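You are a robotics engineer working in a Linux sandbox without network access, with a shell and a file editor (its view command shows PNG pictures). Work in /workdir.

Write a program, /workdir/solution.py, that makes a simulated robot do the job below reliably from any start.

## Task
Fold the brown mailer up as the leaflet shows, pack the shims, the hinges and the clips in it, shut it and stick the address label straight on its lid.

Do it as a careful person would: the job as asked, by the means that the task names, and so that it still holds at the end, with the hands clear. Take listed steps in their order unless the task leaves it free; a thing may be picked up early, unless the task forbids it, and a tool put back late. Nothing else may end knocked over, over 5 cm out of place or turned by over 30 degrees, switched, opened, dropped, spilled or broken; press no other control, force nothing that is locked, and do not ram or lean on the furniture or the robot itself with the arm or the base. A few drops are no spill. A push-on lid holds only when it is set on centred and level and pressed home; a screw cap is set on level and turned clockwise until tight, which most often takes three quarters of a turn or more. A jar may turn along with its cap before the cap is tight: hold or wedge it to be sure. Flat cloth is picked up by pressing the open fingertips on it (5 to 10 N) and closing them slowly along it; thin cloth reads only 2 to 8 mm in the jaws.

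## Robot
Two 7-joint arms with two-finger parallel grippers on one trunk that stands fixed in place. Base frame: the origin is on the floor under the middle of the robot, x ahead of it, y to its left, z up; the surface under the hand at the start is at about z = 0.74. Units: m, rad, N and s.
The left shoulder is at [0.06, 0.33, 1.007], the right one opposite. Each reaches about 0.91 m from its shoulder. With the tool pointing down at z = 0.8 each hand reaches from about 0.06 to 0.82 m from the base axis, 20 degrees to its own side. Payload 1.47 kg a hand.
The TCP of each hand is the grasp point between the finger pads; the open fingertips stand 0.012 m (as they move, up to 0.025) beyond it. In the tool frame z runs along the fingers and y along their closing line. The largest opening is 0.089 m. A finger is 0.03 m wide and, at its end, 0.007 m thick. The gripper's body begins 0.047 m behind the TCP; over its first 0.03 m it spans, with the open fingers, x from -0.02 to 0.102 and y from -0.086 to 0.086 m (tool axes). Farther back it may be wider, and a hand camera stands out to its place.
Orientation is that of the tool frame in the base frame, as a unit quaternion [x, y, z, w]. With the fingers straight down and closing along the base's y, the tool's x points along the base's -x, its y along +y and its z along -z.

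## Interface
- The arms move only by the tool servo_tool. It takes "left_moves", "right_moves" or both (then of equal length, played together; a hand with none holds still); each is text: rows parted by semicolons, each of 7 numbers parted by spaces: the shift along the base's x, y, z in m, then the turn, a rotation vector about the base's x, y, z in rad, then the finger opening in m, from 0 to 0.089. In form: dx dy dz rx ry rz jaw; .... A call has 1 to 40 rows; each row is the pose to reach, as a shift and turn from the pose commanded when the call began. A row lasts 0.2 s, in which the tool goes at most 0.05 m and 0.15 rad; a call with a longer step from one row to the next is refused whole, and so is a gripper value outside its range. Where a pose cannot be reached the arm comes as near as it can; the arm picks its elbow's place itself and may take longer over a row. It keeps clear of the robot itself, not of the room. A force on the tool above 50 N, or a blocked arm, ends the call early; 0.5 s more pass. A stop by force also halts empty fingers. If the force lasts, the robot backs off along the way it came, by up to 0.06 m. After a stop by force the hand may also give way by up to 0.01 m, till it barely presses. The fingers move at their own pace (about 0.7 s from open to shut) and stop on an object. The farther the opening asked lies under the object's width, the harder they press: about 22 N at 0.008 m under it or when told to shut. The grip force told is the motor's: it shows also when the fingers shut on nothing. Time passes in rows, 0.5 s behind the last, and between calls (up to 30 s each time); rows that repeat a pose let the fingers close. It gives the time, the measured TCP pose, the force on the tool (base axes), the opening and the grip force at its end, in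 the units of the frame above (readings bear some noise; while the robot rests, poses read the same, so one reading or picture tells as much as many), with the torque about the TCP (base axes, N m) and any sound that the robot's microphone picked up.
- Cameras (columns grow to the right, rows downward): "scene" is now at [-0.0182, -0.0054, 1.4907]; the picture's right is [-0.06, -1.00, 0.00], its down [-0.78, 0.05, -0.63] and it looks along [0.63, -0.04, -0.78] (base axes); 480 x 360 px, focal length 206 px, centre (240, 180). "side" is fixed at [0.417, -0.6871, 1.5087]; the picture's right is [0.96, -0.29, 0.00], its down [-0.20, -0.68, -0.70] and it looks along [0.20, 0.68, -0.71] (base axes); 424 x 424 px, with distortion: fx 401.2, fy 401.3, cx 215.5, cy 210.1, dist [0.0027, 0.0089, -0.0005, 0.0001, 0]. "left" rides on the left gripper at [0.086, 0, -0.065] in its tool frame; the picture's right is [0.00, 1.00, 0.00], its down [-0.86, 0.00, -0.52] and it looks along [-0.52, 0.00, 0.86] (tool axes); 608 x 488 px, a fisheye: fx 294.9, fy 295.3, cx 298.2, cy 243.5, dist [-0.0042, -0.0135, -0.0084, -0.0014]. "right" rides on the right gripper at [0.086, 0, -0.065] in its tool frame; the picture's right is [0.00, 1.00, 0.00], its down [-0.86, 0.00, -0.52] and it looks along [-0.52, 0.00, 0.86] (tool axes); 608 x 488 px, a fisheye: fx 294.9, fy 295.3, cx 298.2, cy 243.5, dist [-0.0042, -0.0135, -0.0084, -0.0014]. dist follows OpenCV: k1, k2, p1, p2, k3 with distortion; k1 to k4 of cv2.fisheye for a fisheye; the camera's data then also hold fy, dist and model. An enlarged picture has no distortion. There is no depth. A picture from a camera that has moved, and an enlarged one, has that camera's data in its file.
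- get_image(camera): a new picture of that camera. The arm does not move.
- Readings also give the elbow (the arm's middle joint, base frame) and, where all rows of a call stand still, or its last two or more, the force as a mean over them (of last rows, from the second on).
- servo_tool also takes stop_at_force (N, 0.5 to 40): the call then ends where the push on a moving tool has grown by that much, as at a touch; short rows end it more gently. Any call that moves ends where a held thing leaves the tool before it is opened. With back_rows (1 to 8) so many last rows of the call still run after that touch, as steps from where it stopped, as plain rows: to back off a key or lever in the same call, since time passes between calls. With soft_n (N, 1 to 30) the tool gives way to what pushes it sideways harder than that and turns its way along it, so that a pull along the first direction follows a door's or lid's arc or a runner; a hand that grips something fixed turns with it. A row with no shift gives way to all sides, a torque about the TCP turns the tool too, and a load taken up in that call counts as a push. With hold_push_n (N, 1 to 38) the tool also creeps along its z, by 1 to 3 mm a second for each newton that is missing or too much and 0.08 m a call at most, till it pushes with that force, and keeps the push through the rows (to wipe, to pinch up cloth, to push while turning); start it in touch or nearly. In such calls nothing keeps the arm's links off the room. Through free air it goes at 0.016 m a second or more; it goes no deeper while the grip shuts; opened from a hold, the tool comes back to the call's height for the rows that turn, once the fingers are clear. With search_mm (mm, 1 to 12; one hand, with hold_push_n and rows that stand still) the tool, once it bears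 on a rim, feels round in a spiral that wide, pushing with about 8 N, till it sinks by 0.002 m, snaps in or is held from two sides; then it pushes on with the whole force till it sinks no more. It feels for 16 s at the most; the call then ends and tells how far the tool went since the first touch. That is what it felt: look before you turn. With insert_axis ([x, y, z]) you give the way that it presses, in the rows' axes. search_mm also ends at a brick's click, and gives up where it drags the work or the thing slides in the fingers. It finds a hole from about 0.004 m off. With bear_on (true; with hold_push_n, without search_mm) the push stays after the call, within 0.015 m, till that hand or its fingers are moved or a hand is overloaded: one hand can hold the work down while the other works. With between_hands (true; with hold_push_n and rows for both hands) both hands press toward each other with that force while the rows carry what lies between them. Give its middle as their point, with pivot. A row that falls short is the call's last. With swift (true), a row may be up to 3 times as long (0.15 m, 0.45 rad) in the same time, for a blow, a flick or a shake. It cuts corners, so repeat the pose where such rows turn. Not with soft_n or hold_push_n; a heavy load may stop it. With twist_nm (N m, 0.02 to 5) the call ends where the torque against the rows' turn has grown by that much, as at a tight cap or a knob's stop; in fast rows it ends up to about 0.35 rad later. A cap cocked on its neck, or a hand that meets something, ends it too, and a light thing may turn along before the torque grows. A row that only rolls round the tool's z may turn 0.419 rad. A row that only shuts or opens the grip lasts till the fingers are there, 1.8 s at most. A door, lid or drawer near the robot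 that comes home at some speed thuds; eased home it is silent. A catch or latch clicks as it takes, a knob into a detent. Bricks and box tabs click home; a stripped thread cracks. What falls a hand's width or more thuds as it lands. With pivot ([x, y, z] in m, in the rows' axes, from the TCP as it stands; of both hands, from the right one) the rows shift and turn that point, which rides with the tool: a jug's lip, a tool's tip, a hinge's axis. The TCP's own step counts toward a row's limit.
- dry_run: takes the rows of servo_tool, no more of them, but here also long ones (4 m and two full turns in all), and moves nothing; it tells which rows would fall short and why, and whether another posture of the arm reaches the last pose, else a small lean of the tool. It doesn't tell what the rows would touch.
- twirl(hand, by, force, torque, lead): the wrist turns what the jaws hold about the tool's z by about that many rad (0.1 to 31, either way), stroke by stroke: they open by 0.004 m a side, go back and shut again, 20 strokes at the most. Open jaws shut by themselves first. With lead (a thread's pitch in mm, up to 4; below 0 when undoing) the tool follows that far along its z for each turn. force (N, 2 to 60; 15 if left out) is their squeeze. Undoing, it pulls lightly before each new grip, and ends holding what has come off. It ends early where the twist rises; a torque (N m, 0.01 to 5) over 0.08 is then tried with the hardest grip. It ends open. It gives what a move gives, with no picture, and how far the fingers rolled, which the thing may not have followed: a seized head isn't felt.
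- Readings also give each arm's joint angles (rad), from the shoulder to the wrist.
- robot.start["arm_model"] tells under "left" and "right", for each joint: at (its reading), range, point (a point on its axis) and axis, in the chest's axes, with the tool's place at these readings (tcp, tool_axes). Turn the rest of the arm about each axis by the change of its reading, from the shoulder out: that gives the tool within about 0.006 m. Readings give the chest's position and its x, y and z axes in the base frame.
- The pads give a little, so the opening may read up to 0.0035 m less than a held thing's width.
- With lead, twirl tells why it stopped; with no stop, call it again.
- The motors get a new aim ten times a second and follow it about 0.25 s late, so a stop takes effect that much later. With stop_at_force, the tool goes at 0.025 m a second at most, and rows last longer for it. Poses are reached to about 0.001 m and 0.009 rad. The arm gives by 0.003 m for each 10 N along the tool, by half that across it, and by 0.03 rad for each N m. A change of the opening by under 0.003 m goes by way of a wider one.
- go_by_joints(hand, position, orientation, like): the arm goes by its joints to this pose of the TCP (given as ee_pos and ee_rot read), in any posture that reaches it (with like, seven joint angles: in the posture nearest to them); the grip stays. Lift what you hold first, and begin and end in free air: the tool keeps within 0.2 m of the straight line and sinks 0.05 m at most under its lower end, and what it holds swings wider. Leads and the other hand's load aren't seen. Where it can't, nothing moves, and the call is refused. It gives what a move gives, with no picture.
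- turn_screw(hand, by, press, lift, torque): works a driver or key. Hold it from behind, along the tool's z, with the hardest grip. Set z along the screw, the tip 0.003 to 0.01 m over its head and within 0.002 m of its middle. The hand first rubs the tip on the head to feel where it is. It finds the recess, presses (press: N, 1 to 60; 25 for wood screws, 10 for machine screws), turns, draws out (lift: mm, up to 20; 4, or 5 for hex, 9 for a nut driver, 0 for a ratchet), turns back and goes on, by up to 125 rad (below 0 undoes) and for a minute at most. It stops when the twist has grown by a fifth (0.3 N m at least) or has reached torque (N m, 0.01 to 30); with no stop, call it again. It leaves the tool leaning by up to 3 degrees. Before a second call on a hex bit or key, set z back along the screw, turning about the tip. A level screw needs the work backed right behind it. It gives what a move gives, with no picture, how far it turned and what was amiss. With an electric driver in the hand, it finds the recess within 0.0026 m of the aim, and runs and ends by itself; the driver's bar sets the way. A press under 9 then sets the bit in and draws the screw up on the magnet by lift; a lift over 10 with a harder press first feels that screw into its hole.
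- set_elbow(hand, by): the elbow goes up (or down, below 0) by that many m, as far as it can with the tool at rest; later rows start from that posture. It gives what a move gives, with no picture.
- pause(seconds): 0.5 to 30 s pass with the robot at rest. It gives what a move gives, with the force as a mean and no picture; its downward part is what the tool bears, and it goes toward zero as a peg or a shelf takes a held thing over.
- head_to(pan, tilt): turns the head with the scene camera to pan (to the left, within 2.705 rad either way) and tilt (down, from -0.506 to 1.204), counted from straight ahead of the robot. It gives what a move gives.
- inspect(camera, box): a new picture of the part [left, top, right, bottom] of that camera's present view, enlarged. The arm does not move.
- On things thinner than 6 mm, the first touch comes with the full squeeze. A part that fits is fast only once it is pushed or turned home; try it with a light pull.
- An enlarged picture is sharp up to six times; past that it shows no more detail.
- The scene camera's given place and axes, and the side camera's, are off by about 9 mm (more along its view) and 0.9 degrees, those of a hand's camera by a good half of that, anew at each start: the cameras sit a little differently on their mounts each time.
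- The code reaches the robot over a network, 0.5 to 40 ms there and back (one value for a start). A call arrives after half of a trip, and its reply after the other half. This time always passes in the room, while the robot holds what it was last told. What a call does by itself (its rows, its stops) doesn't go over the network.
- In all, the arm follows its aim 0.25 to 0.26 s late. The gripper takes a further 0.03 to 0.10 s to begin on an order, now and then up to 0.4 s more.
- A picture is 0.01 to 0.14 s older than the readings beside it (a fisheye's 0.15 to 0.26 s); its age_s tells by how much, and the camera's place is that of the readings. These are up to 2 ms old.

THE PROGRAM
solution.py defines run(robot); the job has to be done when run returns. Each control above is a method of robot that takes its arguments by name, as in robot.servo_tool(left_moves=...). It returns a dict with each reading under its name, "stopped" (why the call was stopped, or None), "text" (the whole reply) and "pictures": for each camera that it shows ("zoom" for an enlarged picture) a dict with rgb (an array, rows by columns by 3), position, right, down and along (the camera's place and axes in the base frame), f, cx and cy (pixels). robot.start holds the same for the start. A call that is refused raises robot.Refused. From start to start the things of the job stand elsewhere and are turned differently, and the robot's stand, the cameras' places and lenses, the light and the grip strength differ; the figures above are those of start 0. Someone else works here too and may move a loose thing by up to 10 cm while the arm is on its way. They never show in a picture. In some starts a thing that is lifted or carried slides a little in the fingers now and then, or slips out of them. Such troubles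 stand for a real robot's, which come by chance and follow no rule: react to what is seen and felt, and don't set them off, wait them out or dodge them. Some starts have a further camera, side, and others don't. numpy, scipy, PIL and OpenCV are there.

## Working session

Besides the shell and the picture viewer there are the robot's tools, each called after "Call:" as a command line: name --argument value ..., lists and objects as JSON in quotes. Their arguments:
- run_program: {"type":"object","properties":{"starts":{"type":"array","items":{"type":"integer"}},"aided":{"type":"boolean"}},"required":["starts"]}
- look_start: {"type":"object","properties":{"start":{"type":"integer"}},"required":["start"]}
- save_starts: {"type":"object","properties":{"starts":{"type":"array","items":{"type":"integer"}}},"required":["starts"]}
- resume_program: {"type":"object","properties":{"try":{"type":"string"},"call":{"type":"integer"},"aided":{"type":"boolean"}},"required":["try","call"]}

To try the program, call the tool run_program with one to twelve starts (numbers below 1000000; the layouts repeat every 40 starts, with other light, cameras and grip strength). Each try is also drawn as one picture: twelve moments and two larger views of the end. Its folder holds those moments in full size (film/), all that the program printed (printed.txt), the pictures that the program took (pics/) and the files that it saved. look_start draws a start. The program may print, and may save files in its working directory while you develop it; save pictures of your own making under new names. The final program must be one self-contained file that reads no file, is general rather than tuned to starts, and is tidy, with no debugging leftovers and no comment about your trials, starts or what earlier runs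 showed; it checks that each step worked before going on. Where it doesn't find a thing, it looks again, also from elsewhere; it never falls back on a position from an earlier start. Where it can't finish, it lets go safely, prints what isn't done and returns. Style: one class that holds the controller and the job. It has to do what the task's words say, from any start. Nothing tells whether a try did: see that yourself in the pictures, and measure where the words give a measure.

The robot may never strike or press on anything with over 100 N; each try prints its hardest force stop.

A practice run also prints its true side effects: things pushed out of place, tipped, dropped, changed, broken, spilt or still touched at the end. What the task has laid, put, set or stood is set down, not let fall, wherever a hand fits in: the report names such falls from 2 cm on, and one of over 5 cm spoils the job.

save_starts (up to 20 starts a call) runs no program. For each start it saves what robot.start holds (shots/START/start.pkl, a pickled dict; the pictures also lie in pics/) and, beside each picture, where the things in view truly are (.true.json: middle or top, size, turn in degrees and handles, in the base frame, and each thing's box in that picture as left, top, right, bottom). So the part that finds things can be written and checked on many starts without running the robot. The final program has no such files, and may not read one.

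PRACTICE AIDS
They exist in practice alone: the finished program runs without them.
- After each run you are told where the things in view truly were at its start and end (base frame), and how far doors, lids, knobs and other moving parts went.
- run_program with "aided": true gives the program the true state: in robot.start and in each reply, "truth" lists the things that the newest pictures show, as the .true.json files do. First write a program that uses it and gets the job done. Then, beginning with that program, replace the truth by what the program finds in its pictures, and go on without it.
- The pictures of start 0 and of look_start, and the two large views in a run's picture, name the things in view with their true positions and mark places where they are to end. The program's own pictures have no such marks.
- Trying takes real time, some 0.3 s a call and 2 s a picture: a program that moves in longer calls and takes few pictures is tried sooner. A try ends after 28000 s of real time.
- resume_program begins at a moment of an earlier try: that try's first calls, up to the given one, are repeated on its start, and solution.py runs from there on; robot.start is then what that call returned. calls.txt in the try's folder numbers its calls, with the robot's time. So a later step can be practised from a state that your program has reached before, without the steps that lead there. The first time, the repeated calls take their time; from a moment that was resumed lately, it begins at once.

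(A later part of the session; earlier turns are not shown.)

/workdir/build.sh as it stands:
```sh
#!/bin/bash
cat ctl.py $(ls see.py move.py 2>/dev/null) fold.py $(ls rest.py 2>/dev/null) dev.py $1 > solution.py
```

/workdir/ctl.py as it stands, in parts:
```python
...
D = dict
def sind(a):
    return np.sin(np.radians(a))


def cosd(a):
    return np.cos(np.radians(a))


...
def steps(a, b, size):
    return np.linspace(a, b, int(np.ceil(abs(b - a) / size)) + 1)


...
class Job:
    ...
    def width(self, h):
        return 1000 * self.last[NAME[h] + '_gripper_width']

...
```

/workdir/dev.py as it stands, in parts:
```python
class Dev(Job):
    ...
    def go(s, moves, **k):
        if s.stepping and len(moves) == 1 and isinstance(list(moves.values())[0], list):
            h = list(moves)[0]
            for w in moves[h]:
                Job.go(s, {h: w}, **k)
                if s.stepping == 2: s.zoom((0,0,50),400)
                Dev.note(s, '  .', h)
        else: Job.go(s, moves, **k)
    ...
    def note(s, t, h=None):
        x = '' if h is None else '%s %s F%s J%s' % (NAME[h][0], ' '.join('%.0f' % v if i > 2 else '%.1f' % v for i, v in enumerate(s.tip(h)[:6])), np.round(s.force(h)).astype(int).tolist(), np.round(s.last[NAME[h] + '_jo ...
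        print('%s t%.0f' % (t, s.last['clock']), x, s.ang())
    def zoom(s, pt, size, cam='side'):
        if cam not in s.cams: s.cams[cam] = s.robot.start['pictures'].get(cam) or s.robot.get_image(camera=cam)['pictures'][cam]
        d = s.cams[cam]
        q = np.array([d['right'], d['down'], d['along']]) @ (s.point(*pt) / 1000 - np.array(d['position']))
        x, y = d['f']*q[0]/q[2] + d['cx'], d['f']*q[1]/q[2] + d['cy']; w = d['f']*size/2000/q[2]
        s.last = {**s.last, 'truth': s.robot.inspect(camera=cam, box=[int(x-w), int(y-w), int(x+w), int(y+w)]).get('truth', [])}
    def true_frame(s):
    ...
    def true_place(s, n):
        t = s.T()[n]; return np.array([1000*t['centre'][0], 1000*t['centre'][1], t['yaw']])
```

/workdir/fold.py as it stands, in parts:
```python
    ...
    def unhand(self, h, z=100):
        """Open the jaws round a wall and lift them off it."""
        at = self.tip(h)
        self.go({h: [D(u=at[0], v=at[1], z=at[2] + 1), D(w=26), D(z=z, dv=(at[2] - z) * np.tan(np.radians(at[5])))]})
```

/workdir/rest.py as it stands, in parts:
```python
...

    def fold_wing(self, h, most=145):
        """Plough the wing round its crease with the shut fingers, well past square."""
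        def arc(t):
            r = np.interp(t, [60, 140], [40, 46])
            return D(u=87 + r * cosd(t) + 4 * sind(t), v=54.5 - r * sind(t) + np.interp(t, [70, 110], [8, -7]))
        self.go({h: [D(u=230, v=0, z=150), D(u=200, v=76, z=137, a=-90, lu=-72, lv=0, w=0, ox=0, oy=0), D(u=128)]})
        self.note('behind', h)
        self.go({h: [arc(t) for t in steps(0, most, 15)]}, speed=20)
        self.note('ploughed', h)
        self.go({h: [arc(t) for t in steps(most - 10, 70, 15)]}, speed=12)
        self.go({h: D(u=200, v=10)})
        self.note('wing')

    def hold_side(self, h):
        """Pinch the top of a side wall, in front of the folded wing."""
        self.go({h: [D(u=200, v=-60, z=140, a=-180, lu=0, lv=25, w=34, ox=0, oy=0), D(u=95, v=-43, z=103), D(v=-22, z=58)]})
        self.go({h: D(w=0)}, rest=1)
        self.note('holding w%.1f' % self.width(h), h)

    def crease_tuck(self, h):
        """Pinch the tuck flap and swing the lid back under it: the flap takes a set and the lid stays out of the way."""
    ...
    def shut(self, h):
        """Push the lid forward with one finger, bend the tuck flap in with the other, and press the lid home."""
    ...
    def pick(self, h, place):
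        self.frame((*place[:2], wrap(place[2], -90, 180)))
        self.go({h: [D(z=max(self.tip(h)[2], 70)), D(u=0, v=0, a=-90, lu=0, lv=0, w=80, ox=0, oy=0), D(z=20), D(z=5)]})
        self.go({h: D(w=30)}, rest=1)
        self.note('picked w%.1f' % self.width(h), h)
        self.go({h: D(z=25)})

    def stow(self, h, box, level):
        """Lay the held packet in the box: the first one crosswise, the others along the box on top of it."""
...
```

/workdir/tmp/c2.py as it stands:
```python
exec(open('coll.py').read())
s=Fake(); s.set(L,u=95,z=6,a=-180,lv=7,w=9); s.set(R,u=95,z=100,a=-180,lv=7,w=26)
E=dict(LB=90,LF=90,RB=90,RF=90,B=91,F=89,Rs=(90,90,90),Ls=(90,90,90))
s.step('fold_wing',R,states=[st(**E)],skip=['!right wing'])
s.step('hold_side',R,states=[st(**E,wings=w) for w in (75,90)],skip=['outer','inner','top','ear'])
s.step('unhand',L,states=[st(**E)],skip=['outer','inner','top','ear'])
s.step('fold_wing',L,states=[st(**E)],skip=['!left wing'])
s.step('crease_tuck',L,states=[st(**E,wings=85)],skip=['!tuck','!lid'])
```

```bash
cd /workdir
python3 - <<'E'
s=open('rest.py').read()
i=s.index("    def fold_wing"); j=s.index("    def hold_side")
s=s[:i]+'''    def fold_wing(self, h, gap=12):
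        """Plough the wing round with the front finger, then squeeze it almost flat onto the lid."""
        at = lambda u, v, w=52: D(u=u, v=v, w=w, oy=-w / 2)
        arc = lambda t: at(88 + 42 * cosd(t), 64 - 42 * sind(t))
        self.go({h: [D(u=230, v=0, z=150), D(at(200, 84), z=137, a=-90, lu=-72, lv=0, ox=0), at(130, 84)]})
        self.note('behind', h)
        self.go({h: [arc(t) for t in steps(0, 75, 15)] + [at(80, 20), at(51, 22)]}, speed=20)
        self.note('ploughed', h)
        self.go({h: [at(51, 24, 33), at(51, 56 - gap, gap)]}, speed=8, rest=1)
        self.note('squeezed w%.1f' % self.width(h), h)
        self.go({h: [at(51, 24, 36), at(60, 18, 46), at(84, 18), at(104, 20)]}, speed=12)
        self.go({h: at(200, 10)})
        self.note('wing')

'''+s[j:]
open('rest.py','w').write(s)
E
python3 tmp/c2.py | grep -v "^   l .*95, 0, 7"
cat > e2.py <<'E'
def run(robot):
    s=Dev(robot); s.true_frame(); s.jaw[L]=0
    s.only='wi','lid','tu'
    s.fold_wing(R)
    s.hold_side(R)
    s.unhand(L); s.true_frame()
    s.fold_wing(L,16)
    s.crease_tuck(L)
    s.go({L:D(u=200,v=0,z=250,lv=0)})
    s.unhand(R,120); s.go({R:D(u=300,v=-30,z=200,a=-90,lv=0)})
    N=s.note; s.note=lambda *a: None
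    for level,n in enumerate(('clips','hinges','shims')):
        s.true_frame(); box=s.place
        s.pick(L,s.true_place(n))
        s.stow(L,box,level)
    s.note=N
    s.go({L:D(u=300,z=200)})
    s.true_frame()
    s.shut(R)
    s.go({R:D(u=250)})
    s.zoom((0,0,60),330,'scene'); s.last=robot.pause(seconds=3); s.note('end')
E
./build.sh e2.py
```

```text
fold_wing
   r finger+ lid #0:5 [51, 34, 137, -90, -72, 0] .. [51, 44, 137]
   r finger+ lid #0:6 [51, 16, 137, -90, -72, 0] .. [51, 16, 137]
hold_side
unhand
fold_wing
   l finger- lid #0:5 [51, 35, 137, -90, -72, 0] .. [51, 44, 137]
   l finger- lid #0:6 [51, 16, 137, -90, -72, 0] .. [51, 16, 137]
crease_tuck
```

Call:
resume_program --try "056_start0" --call 139 --aided true

```text
start 0: the program ran to its end; ended at 352 s after 54 calls; force stops 0; side effects: none; picture: runs/059_start0/film.png
truly, at the start (base frame, m): brown mailer middle [0.518, -0.03, 0.741], turned -86.0 degrees; shims middle [0.638, 0.327, 0.748], turned 102.0 degrees; brown mailer inside top [0.522, -0.029, 0.743], turned -86.0 degrees; hinges middle [0.754, 0.154, 0.748], turned -61.0 degrees; clips middle [0.505, 0.257, 0.748], turned -161.0 degrees; address label middle [0.646, -0.402, 0.815], turned -117.0 degrees; brown mailer left inner wall middle [0.501, 0.182, 0.741], turned to 0.0 degrees (shut 90.0, open 0.0); brown mailer left wall top middle [0.504, 0.144, 0.741], turned to 0.0 degrees (shut 90.0, open 0.0); brown mailer left outer wall middle [0.507, 0.104, 0.741], turned to -0.0 degrees (shut 90.0, open 0.0); brown mailer left front ear middle [0.419, 0.083, 0.741], turned to -0.0 degrees (shut 90.0, open 0.0); brown mailer right front ear middle [0.437, -0.156, 0.741], turned to -0.0 degrees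 (shut 90.0, open 0.0); brown mailer left back ear middle [0.598, 0.096, 0.741], turned to 0.0 degrees (shut 90.0, open 0.0); brown mailer right outer wall middle [0.528, -0.164, 0.741], turned to -0.0 degrees (shut 90.0, open 0.0); brown mailer right wall top middle [0.531, -0.203, 0.741], turned to 0.0 degrees (shut 90.0, open 0.0); brown mailer front wall middle [0.427, -0.037, 0.741], turned to 0.0 degrees (shut 90.0, open 0.0); brown mailer right inner wall middle [0.534, -0.242, 0.741], turned to 0.0 degrees (shut 90.0, open 0.0)
truly, at the end (base frame, m): brown mailer middle [0.535, 0.028, 0.741], turned -92.0 degrees; shims middle [0.533, 0.028, 0.783], turned 89.0 degrees; hinges middle [0.535, 0.03, 0.767], turned -92.0 degrees; clips middle [0.538, 0.028, 0.751], turned -1.0 degrees; address label middle [0.646, -0.402, 0.815], turned -117.0 degrees; brown mailer right lid wing middle [0.529, -0.06, 0.83], turned to 88.4 degrees (shut 90.0, open 0.0); brown mailer right wall top middle [0.532, -0.067, 0.813], turned to 91.7 degrees (shut 90.0, open 0.0); brown mailer right front ear middle [0.501, -0.066, 0.777], turned to 89.5 degrees (shut 90.0, open 0.0); brown mailer right outer wall middle [0.532, -0.071, 0.778], turned to 89.6 degrees (shut 90.0, open 0.0); brown mailer right inner wall middle [0.532, -0.063, 0.778], turned to 87.7 degrees (shut 90.0, open 0.0); brown mailer tuck flap middle [0.479, 0.03, 0.877], turned to 60.2 degrees (shut 90.0, open 0.0); brown mailer left lid wing middle [0.534, 0.116, 0.83], turned to 88.4 degrees (shut 90.0, open 0.0); brown mailer left wall top middle [0.538, 0.123, 0.814], turned to 86.1 degrees (shut 90.0, open 0.0); brown mailer left front ear middle [0.506, 0.124, 0.777], turned to 89.5 degrees (shut 90.0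, open 0.0); brown mailer left outer wall middle [0.538, 0.126, 0.778], turned to 89.6 degrees (shut 90.0, open 0.0); brown mailer lid middle [0.55, 0.027, 0.85], turned to 46.2 degrees (shut 90.0, open 0.0)
truly, parts that move: brown mailer left inner wall turns from 90 (shut) to 0 (open) degrees: 0 at the start, 0 to 109 on the way, 93.3 at the end; brown mailer left wall top turns from 90 (shut) to 0 (open) degrees: 0 at the start, 0 to 98.8 on the way, 86.1 at the end; brown mailer left outer wall turns from 90 (shut) to 0 (open) degrees: -0 at the start, -0 to 90.3 on the way, 89.6 at the end; brown mailer left front ear turns from 90 (shut) to 0 (open) degrees: -0 at the start, -0 to 90 on the way, 89.5 at the end; brown mailer right front ear turns from 90 (shut) to 0 (open) degrees: -0 at the start, -0 to 90 on the way, 89.5 at the end; brown mailer left back ear turns from 90 (shut) to 0 (open) degrees: 0 at the start, 0 to 90 on the way, 89.5 at the end; brown mailer right outer wall turns from 90 (shut) to 0 (open) degrees: -0 at the start, -0 to 90.3 on the way, 89.6 at the end; brown mailer right wall top turns from 90 (shut) to 0 (open) degrees: 0 at the start, 0 to 94 on the way, 91.7 at the end
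behind t234 r 129.6 85.2 136.6 -90 -72 -0 F[0, -1, 0] J[0.1, 0.7, -1.7] b(1,-1 y0 t0) Lin=98 Lto=82
ploughed t237 r 50.5 20.6 136.5 -90 -72 -0 F[1, -1, 1] J[0.2, 0.4, -1.7] b(1,0 y0 t0) Lin=98 Rliwi=142 Lto=82
squeezed w12.5 t238 r 49.9 42.7 136.3 -90 -72 -0 F[-1, 1, -1] J[0.2, 0.4, -1.7] b(1,-1 y0 t0) Lin=98 Rliwi=167 Lto=82
wing t241  b(1,-1 y0 t0) Lin=98 Lto=82 Rliwi=87
holding w9.5 t248 r 95.5 -20.6 56.6 -180 1 25 F[2, 0, 1] J[-0.7, 0.2, -1.8] b(1,0 y0 t0) Lin=98 Lto=82 Rliwi=87
behind t254 l 130.1 84.0 136.4 -90 -72 -0 F[0, 0, 0] J[0.9, 1.2, -2.3] b(-1,-0 y0 t0) Rliwi=86 Lto=82
ploughed t256 l 51.3 21.1 136.8 -90 -72 -0 F[1, 0, 0] J[1.1, 1.0, -2.4] b(0,0 y-1 t1) Lliwi=141 Rliwi=86 Lto=82
squeezed w15.9 t258 l 50.9 40.4 136.6 -90 -72 -0 F[0, 0, 0] J[1.1, 1.0, -2.4] b(-1,-0 y0 t0) Lliwi=162 Rliwi=86 Lto=82
wing t260  b(-1,-0 y0 t0) Rliwi=86 Lliwi=83 Lto=82
tuck w3.3 t265 l 24.9 54.1 214.6 -90 -0 0 F[0, 0, 1] J[-0.5, 1.3, -0.8] b(-1,-0 y0 t0) Rliwi=86 Lliwi=83
bent t268 l 26.1 146.4 114.8 -90 0 36 F[0, 4, 3] J[-1.4, 0.7, -0.1] b(-1,-3 y0 t0) tuF=118 li=-76 Lliwi=83 Rliwi=86
eased t270 l 25.3 127.1 176.9 -90 0 20 F[1, 3, 2] J[-1.0, 1.0, -0.5] b(-1,-2 y0 t0) tuF=68 li=-43 Lliwi=83 Rliwi=86
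tuck rest t271  b(-1,-0 y0 t0) tuF=59 Rliwi=86 Lliwi=83 li=-38
behind t333 r -0.0 152.4 167.0 -90 0 -0 F[0, 0, 0] J[0.4, 1.3, -1.2] b(0,0 y0 t0) tuF=59 li=-38 Rliwi=86 Lliwi=83 Lto=82 Lin=97
wings in t336 r -0.9 0.8 143.9 -90 -0 -19 F[0, -3, 7] J[0.4, 1.5, -1.1] b(0,0 y0 t0) tuF=74 li=32 Lliwi=88 Rliwi=88
gable t339 r -0.1 2.9 124.6 -90 0 19 F[0, -2, 3] J[-0.1, 0.6, -0.7] b(1,25 y0 t0) tuF=81 li=53 Lliwi=88 Rliwi=88
tuck in t341 r -0.7 -7.8 109.2 -90 0 34 F[-1, -2, 2] J[-0.4, 0.3, -0.2] b(0,31 y0 t0) tuF=74 li=65 Lliwi=89 Rliwi=89
down t343 r -1.0 -27.1 77.4 -90 0 -8 F[-1, -2, 2] J[0.3, 1.0, -1.0] b(1,43 y-1 t0) tuF=65 li=80 Lliwi=89 Rliwi=89
pressed t344 r -0.3 -27.0 69.2 -90 0 -8 F[0, -1, 2] J[0.4, 1.0, -1.0] b(1,43 y-1 t0) tuF=64 li=82 Lliwi=89 Rliwi=89
shut t347  b(1,43 y-1 t0) tuF=60 li=46 Lliwi=88 Rliwi=88
end t352  b(1,43 y-1 t0) Rliwi=88 tuF=60 Lliwi=88 li=46
```

```bash
cd /workdir && cat build.sh && cat ctl.py
```

```text
#!/bin/bash
cat ctl.py $(ls see.py move.py 2>/dev/null) fold.py $(ls rest.py 2>/dev/null) dev.py $1 > solution.py
import re

import cv2
import numpy as np
from scipy.spatial.transform import Rotation as Rot

L, R = -1, 1
NAME = {L: 'left', R: 'right'}
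TABLE = 740.0
KEYS = ('u', 'v', 'z', 'a', 'lu', 'lv', 'w', 'ox', 'oy')
D = dict


def sind(a):
    return np.sin(np.radians(a))


def cosd(a):
    return np.cos(np.radians(a))


def turned(x=0, y=0, z=0):
    """Rotation matrix of a rotation vector in degrees."""
    return Rot.from_rotvec(np.radians([x, y, z])).as_matrix()


def between(a, b):
    """Rotation vector (rad) that takes orientation a to b."""
    return Rot.from_matrix(b @ a.T).as_rotvec()


def wrap(a, low=-180, span=360):
    return (a - low) % span + low


def steps(a, b, size):
    return np.linspace(a, b, int(np.ceil(abs(b - a) / size)) + 1)


def tip_length(w):
    """How far the fingertips stand beyond the TCP at opening w."""
    return np.sqrt(55 ** 2 - (w / 2 - 9) ** 2) - 30


class Trouble(Exception):
    """A step did not work."""


class Job:
    def __init__(self, robot):
        self.robot = robot
        self.last = robot.start
        self.cmd = {h: self.pose(h) for h in NAME}
        self.jaw = {h: float(np.clip(self.width(h), 0, 89)) for h in NAME}
        self.offset = {h: (0, 0) for h in NAME}
        self.pressing = {}
        self.clicks = 0
        self.frame((0, 0, -90))

    # ------------------------------------------------------------ controller

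    def pose(self, h):
        return (1000 * np.array(self.last[NAME[h] + '_ee_pos']),
                Rot.from_quat(self.last[NAME[h] + '_ee_rot']).as_matrix())

    def width(self, h):
        return 1000 * self.last[NAME[h] + '_gripper_width']

    def force(self, h):
        """Force on the tool in the hand's own u, v, z."""
        f = self.last.get(NAME[h] + '_mean force', self.last[NAME[h] + '_ft_force'])
        return self.axes.T @ np.array(f) * [h, 1, 1]

    def frame(self, place):
        """Count waypoints from this (x, y, yaw) on the table."""
        self.place = np.array(place, float)
        self.origin = np.array([place[0], place[1], TABLE])
        self.axes = turned(z=place[2])

    def point(self, u, v, z):
        return self.origin + self.axes @ [u, v, z]

    def tool(self, h, p):
        u, v, z, a, lu, lv, w, ox, oy = p
        rot = self.axes @ turned(lv, -h * lu) @ turned(z=-90 - h * a) @ np.diag([-1., 1, -1])
        return self.point(h * u, v, z) - rot @ [ox, h * oy, tip_length(w)], rot

    def waypoint(self, h, pose, w, offset):
        """The inverse of tool."""
        rot = self.axes.T @ pose[1]
        axis = np.cross([0, 0, -1], rot[:, 2])
        size = np.linalg.norm(axis)
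        lean = np.degrees(axis / max(size, 1e-9) * np.arctan2(size, -rot[2, 2]))
        x = turned(*-lean) @ rot[:, 0]
        a = wrap(np.degrees(np.arctan2(h * x[0], x[1])), -205 + h * wrap(self.place[2] + 90))
        q = self.axes.T @ (pose[0] - self.origin) + rot @ [offset[0], h * offset[1], tip_length(w)]
        return np.array([h * q[0], q[1], q[2], a, -h * lean[1], lean[0], w, *offset])

    def tip(self, h):
        return self.waypoint(h, self.pose(h), self.width(h), self.offset[h])

    def legs(self, h, ways):
        now, out = self.waypoint(h, self.cmd[h], self.jaw[h], self.offset[h]), []
        for way in ways:
            a = now.copy()
            a[7:] = way.get('ox', now[7]), way.get('oy', now[8])
            a[:3] = self.waypoint(h, self.tool(h, now), now[6], a[7:])[:3]
            now = np.array([way.get(k, a[i]) + way.get('d' + k, 0) for i, k in enumerate(KEYS)], float)
            out.append((a, now))
        self.offset[h] = tuple(now[7:])
        return out

    def go(self, moves, speed=45, turn=8, rest=0, **options):
        """Run each hand through its waypoints, at so many mm and degrees a row at most."""
        moves = {h: [m] if isinstance(m, dict) else list(m) for h, m in moves.items()}
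        count = max(map(len, moves.values()))
        legs = {h: self.legs(h, m + [{}] * (count - len(m))) for h, m in moves.items()}
        rows, jaw = {h: [] for h in legs}, dict(self.jaw)
        for k in range(count):
            n = 1
            for h in legs:
                a, b = legs[h][k]
                poses = [self.tool(h, a + (b - a) * t) for t in np.linspace(0, 1, 9)]
                for p, q in zip(poses, poses[1:]):
                    n = max(n, 8 * np.linalg.norm(q[0] - p[0]) / speed,
                            8 * np.degrees(np.linalg.norm(between(p[1], q[1]))) / turn)
            n = int(np.ceil(n - 1e-3))
            for h in legs:
                a, b = legs[h][k]
                for i in range(1, n + 1):
                    p = a + (b - a) * i / n
                    if i == n or min(abs(p[6] - jaw[h]), abs(p[6] - b[6])) >= 3.2:
                        jaw[h] = p[6]
                    rows[h].append((*self.tool(h, p), jaw[h]))
        return self.play({h: r + r[-1:] * rest for h, r in rows.items()}, **options)

    def play(self, rows, **options):
        """Send absolute rows (position, orientation, opening) to the servo."""
        while any(rows.values()):
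            gap = int(max(max(np.linalg.norm(r[0][0] - self.cmd[h][0]) / 48,
                              np.linalg.norm(between(self.cmd[h][1], r[0][1])) / 0.146) for h, r in rows.items()))
            for h, r in rows.items():
                p, rot = self.cmd[h]
                turn = np.degrees(between(rot, r[0][1]))
                r[:0] = [(p + (r[0][0] - p) * t, turned(*turn * t) @ rot, r[0][2])
                         for t in np.arange(1, gap + 1) / (gap + 1)]
            n = 0
            while n < 40 and all(n < len(r) and np.linalg.norm(between(self.cmd[h][1], r[n][1])) < 2.9
                                 for h, r in rows.items()):
                n += 1
            text = {NAME[h] + '_moves': '; '.join(
                ' '.join('%.5f' % x for x in [*(p - self.cmd[h][0]) / 1000, *between(self.cmd[h][1], rot), w / 1000])
                for p, rot, w in r[:n]) for h, r in rows.items()}
            self.last = self.robot.servo_tool(**text, **options)
            why = self.last['stopped'] or ''
            short = [line for line in self.last['text'].split('\n') if 'out of reach' in line]
            if why:
                row = re.search(r'row (\d+)', why)
                n = min(n, int(row.group(1))) if row else n
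            self.heard(why, short)
            self.clicks += sum(line.count('click') for line in self.last['text'].split('\n') if line.startswith('heard'))
            for h, r in rows.items():
                free = np.linalg.norm(self.force(h)) < 1.8 and n == len(r)
                self.cmd[h] = self.pose(h) if why or short or free else r[n - 1][:2]
                self.jaw[h] = r[n - 1][2]
            holder = [h for h in self.pressing if h not in rows and NAME[h] + ' hand' in why]
            if holder:
                self.press_again(holder[0])
            elif short or why and 'held thing' not in why:
                raise Trouble('a move was cut short: ' + (why or short[0]))
            rows = {h: r[n - bool(why):] for h, r in rows.items()}

    def heard(self, why, short):
        pass

    def home(self):
        quat = Rot.from_matrix(np.diag([1., -1, -1])).as_quat().tolist()
        for h in NAME:
            self.last = self.robot.go_by_joints(hand=NAME[h], position=[0.42, -h * 0.25, 1.0], orientation=quat,
                                                like=[0.6, 0, -0.3, 2.1, 0, 1.1, 0.4])
            self.cmd[h] = self.pose(h)
```

```bash
cd /workdir && cat fold.py
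```

```text
    # ------------------------------------------------------------ pressing and lifting card

    def deeper(self, h, u, v, depth):
        """The aim that presses straight down: a loaded arm gives way outward from its shoulder."""
        d = self.axes.T @ (np.array([60, -330 * h, TABLE]) - self.point(h * u, v, 0))
        d = d[:2] / np.linalg.norm(d[:2]) * 0.43 * depth
        return D(u=u + h * d[0], v=v + d[1])

    def press(self, h, depth=15, **at):
        """Hold the flat card down with the open fingertips."""
        z = 3 + 15 * sind(abs(at.get('lu', 0)))
        self.go({h: [D(z=max(self.tip(h)[2], 45)), D({'lu': 0, 'lv': 0, 'w': 89, **at}, ox=0, oy=0), D(z=z + 14)]})
        self.pressing[h] = [D(self.deeper(h, at['u'], at['v'], d), z=z - d) for d in (0, 2, depth)]
        self.go({h: [D(z=z + 7), D(z=z + 3)] + self.pressing[h]}, speed=5)
        self.note('press', h)

    def press_again(self, h):
        self.cmd[h] = self.pose(h)
        self.go({h: self.pressing[h]}, speed=5)
        self.note('press again', h)

    def let_go(self, h, z=60):
        del self.pressing[h]
        at = self.tip(h)
        self.go({h: [D(u=at[0], v=at[1], z=at[2] + 1), D(dz=4), D(dz=10), D(z=z)]}, speed=20)

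    def follow(self, h, path, **options):
        """Run a path whose u, v, z count from its first point, which is where the hand aims now."""
        self.go({h: [{**{k: x for k, x in b.items() if k not in 'uvz'}, **{'d' + k: b[k] - a[k] for k in 'uvz' if k in b}}
                     for a, b in zip(path, path[1:])]}, **options)

    def peel(self, h, edge, out, a, w, length, bias):
        """Lift a free edge off the table. One finger bears on the edge and raises it by friction,
        while the hand rolls and turns the other finger in below it."""
        edge, out = np.array(edge, float), np.array(out, float)
        face = -15 * np.sign(out @ [sind(a), cosd(a)])
        across = -np.array([cosd(a), -sind(a)]) * np.sign(-face)
        half, lift = w / 2 + 3.3, 12
        start = edge - across * half + 4 * out
        self.go({h: [D(u=start[0], v=start[1], z=40, a=a + 4.5, lu=0, lv=0, w=w, ox=face, oy=-np.sign(face) * half), D(z=3)]})
        self.go({h: D(z=0.1)}, speed=1.5)
        before = self.force(h)[:2] @ out
        for i in range(8):
            step = -out * (1.3 if i else 2)
            self.go({h: D(du=step[0], dv=step[1], z=0.1)}, speed=1.5)
            if self.force(h)[:2] @ out - before > 2.2:
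                break
        else:
            raise Trouble('the edge of the card was not felt')
        self.note('touch', h)
        roll = -across * np.degrees(np.arcsin((lift - 2.5) / (2 * half + 3)))
        path = [D(u=bias * out[0], v=bias * out[1], z=0)]
        for z in (0, 0, 0, 2, 4, 7, lift):
            back, lean = -out * z * z / 2 / length, roll * max(0, z - 2.5) / (lift - 2.5)
            path.append(D(u=back[0], v=back[1], z=z, lu=lean[0], lv=lean[1]))
        self.follow(h, path + [D(path[-1], a=a - 1)], turn=5)
        self.note('yaw', h)
        return roll

    # ------------------------------------------------------------ folding

    def crease_first(self, h):
        """With the back wall held flat, swing the front edge up: both long creases take a set."""
        self.go({-h: D(u=0, v=108, z=45, a=0, lu=0, lv=0, w=89, ox=0, oy=0), h: D(u=0, v=-150, z=60, a=-175, lu=0, lv=0, w=36, ox=0, oy=0)})
        self.press(-h, u=0, v=108, a=0, depth=20)
        roll = self.peel(h, (0, -127.3), (0, -1), -180, 36, 183, 2.5)
        path = []
        for back in steps(3, 54, 4):
            both = back + np.interp(back, [3, 10, 25, 45, 66], [1, 8, 20, 32, 40])
            path.append(D(v=np.interp(back, [3, 15], [0, 1.5]) - 111 * cosd(back) - 72 * cosd(both),
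                          z=111 * sind(back) + 72 * sind(both),
                          lu=np.interp(back, [3, 40], [roll[0], -25]), lv=np.interp(back, [20, 54], [0, 14])))
        self.follow(h, path)
        self.note('swung', h)
        self.go({h: [D(dv=-60, dz=-10), D(v=-170, z=110)]})
        self.let_go(-h)

    def crease_hard(self, h, u, sign, reach):
        """Press a wall that lies folded to 138 degrees further down, so that it will stand upright."""
        at = lambda t: (sign * (55.5 + 65 * cosd(t) + 1.5 * sind(t)) + reach, 1.5 + 65 * sind(t) - 1.5 * cosd(t))
        aim = lambda t, depth: D(self.deeper(h, u, at(t)[0], depth), z=at(t)[1] - depth)
        depth = 15
        self.go({h: [aim(142, 5), aim(148, 11), aim(156, depth)]}, speed=7)
        for _ in range(4):
            self.note('hard', h)
            missing = self.tip(h)[2] - at(155)[1]
            if missing < 1 or np.linalg.norm(self.force(h)) > 34:
                break
            depth += min(missing, 4)
            self.go({h: aim(156, depth)}, speed=7)
        self.go({h: [aim(150, 4), aim(145, 0), aim(136, 0)]}, speed=10)

    def raise_back(self, h):
        arc = lambda t: D(u=55, v=55.5 + 205 * cosd(t) + 15 * sind(t), z=205 * sind(t) - 15 * cosd(t), lu=-50, ox=0)
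        slide = lambda s, lean: D(u=np.interp(lean, [0, 50], [40, 65]), v=62 + s * cosd(137), z=3 + s * sind(137), lu=-lean, ox=-15)
        self.go({h: [D(u=125, v=250, z=90, a=-90, lu=-50, lv=0, w=0, ox=0, oy=0), D(z=16), D(u=55)]})
        self.note('ramp', h)
        self.go({h: [arc(t) for t in steps(12, 134, 9)] + [slide(170, 45), slide(65, 0)]})
        self.crease_hard(h, 40, 1, 6.5)
        self.go({h: [slide(170, 45)] + [arc(t) for t in steps(134, 100, 9) ] + [arc(t) for t in steps(94, 76, 4.5)] + [D(u=200)]})

    def raise_front(self, h):
        def arc(t):
            if t < 90:
                return D(v=-55.5 - 72 * cosd(t), z=max(72 * sind(t) - 12, 3), lv=np.interp(t, [30, 70], [15, 0]))
            return D(v=-55.5 - 64 * cosd(t), z=64 * sind(t) + 2)
        self.go({h: [D(u=130, v=-140, z=100, a=-150, lu=0), D(u=-65, v=-140, z=60, a=-180, lu=0, lv=15, w=0, ox=-15, oy=0), D(z=8)]
                 + [arc(t) for t in steps(20, 138, 8)]})
        self.crease_hard(h, -65, -1, -6)
        self.go({h: [arc(t) for t in (126, 116, 108, 100, 94, 88, 82, 76)] + [D(v=-110, z=100)]})

    def fold_back_ear(self, h):
        """Sweep the ear round its crease from under the lid's wing, almost flat onto its wall."""
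        at = lambda u, v, z, out=0, fore=16, a=-90: D(u=u, v=v, z=z, lu=-out, lv=fore, a=a)
        self.go({h: [D(at(215, 95, 70, 50, -10, -170), w=0, ox=15, oy=0), at(135, 92, 14, 50, -10, -170), at(135, 54, 14, 50, -10, -170),
                     at(129, 38, 15, 50, -8, -170), at(120, 27, 17, 50, -4, -170), at(111, 21, 19, 48, 5, -165),
                     at(105, 20, 18, 28, 18, -125), at(98, 20, 14), at(56, 22, 10), at(40, 38, 10, 0, 23)]})
        self.note('ear', h)
        self.go({h: [at(46, 26, 10, 0, 18), at(60, 20, 10), at(88, 18, 11), at(114, 18, 12, 5), at(170, 10, 90, 5, 10)]})
        self.note('ear rest')

    def stand_back_wall(self, h):
        """Push the lid's wing forward and ease it back: the wall then rests as upright as it can."""
        self.go({h: [D(u=215, v=60, z=120, a=-90, lu=-66, lv=0, w=0, ox=0, oy=0), D(u=195, v=160), D(u=132), D(v=100, z=130), D(v=58, z=135)]})
        self.note('stood', h)
        self.go({h: D(v=98, z=133)}, speed=8)
        self.go({h: [D(u=200, v=105)]})
        self.note('stood rest')

    def fold_front_ear(self, h):
        at = lambda u, v, z, fore=0: D(u=u, v=v, z=z, lu=-18, lv=fore)
        self.go({h: [D(at(190, -110, 90), a=-180, w=0, ox=0, oy=0), at(135, -108, 12, 15), at(135, -68, 12, 15), at(130, -46, 12, 15),
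                     at(118, -29, 13, 12), at(106, -20, 13), at(90, -19, 11), at(56, -19, 10), at(44, -30, 10, -5)]})
        self.note('ear', h)
        self.go({h: [at(50, -20, 9), at(90, -19, 10), at(116, -19, 12), at(170, -19, 80)]})
        self.note('ear rest')

    def square_walls(self, h):
        """Pinch the tips of both ears and push them down to the floor: that draws both long walls upright."""
        self.go({h: [D(u=205, v=-10, z=100, lu=0, w=40, ox=0, oy=0), D(a=-180, lv=6), D(u=100, v=0), D(z=23)]})
        self.note('around', h)
        self.go({h: [D(u=95, w=30), D(w=0)]}, rest=2)
        self.note('pinch %.1f' % self.width(h), h)
        for z in (15, 10, 6):
            self.go({h: D(z=z)}, speed=4)
            self.note('down', h)

    def raise_side(self, h):
        """Swing a side up and over, turning the hand on the way so that its jaws straddle the wall."""
        roll = self.peel(h, (250.5, 0), (1, 0), -90, 52, 150, 1.5)
        def at(k):
            outer, top = (np.interp(k, range(5), x) for x in ([4, 10, 30, 60, 88], [1, 6, 20, 35, 45]))
            both = outer + top
            r = 78 - np.interp(both, [40, 90, 130], [0, 8, 18])
            return D(u=72 * cosd(outer) + r * cosd(both), lv=roll[1] * np.interp(both, [5, 40], [1, 0]),
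                     z=72 * sind(outer) + r * sind(both) - np.interp(both, [5, 40, 90, 110], [0, 10, 5, 0]))
        self.follow(h, [at(k) for k in np.arange(0, 2.1, 0.25)])
        self.note('up', h)
        path = []
        for t in np.linspace(0, 1, 7)[1:]:
            way, w = at(2 + 2 * t), 52 + 23 * t
            path.append(D(way, u=way['u'] + 98.3, v=29 * (1 - t), a=-90 - 90 * t, lu=-18 * t, lv=7 * t, w=w, ox=15 * (1 - t), oy=w / 2 + 3.3 * (1 + t)))
        self.go({h: path})
        self.note('turned', h)
        self.go({h: D(u=54, z=84, w=58, lu=-18, oy=29)})
        self.note('over', h)

    def roll_in(self, h):
        """Squeeze the inner wall's foot over its slots, then bear down on the wall with the palm till the tabs click."""
        at = lambda u, z, w, lean=0: D(u=u, v=0, z=z, w=w, lu=-lean, oy=w / 2)
        self.go({h: [at(56, 52, 46, 8), at(62, 36, 39), at(63, 24, 37), at(64, 10, 36)]}, speed=25)
        self.note('low', h)
        self.go({h: [at(74, 10, 26), at(82, 11, 16), at(94.5, 13, 0)]}, speed=5, rest=2)
        self.note('squeezed w%.1f' % self.width(h), h)
        self.go({h: D(w=7.5, oy=0)}, rest=2)
        u, self.clicks = self.tip(h)[0] + 1, 0
        for depth in (7, 12, 16, 19, 22):
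            self.go({h: D(self.deeper(h, u + 0.2 * depth, 0, depth), z=9 - depth)}, speed=4, rest=1)
            self.note('palm w%.1f' % self.width(h), h)
            u += np.clip(0.4 * self.force(h)[0], -2, 2)
            if self.clicks >= 2 and self.force(h)[2] > 30:
                break
        at = self.tip(h)
        self.go({h: D(self.deeper(h, at[0], at[1], 4), z=at[2] - 4, w=0)})
        self.note('rolled', h)

    def unhand(self, h, z=100):
        """Open the jaws round a wall and lift them off it."""
        at = self.tip(h)
        self.go({h: [D(u=at[0], v=at[1], z=at[2] + 1), D(w=26), D(z=z, dv=(at[2] - z) * np.tan(np.radians(at[5])))]})
```

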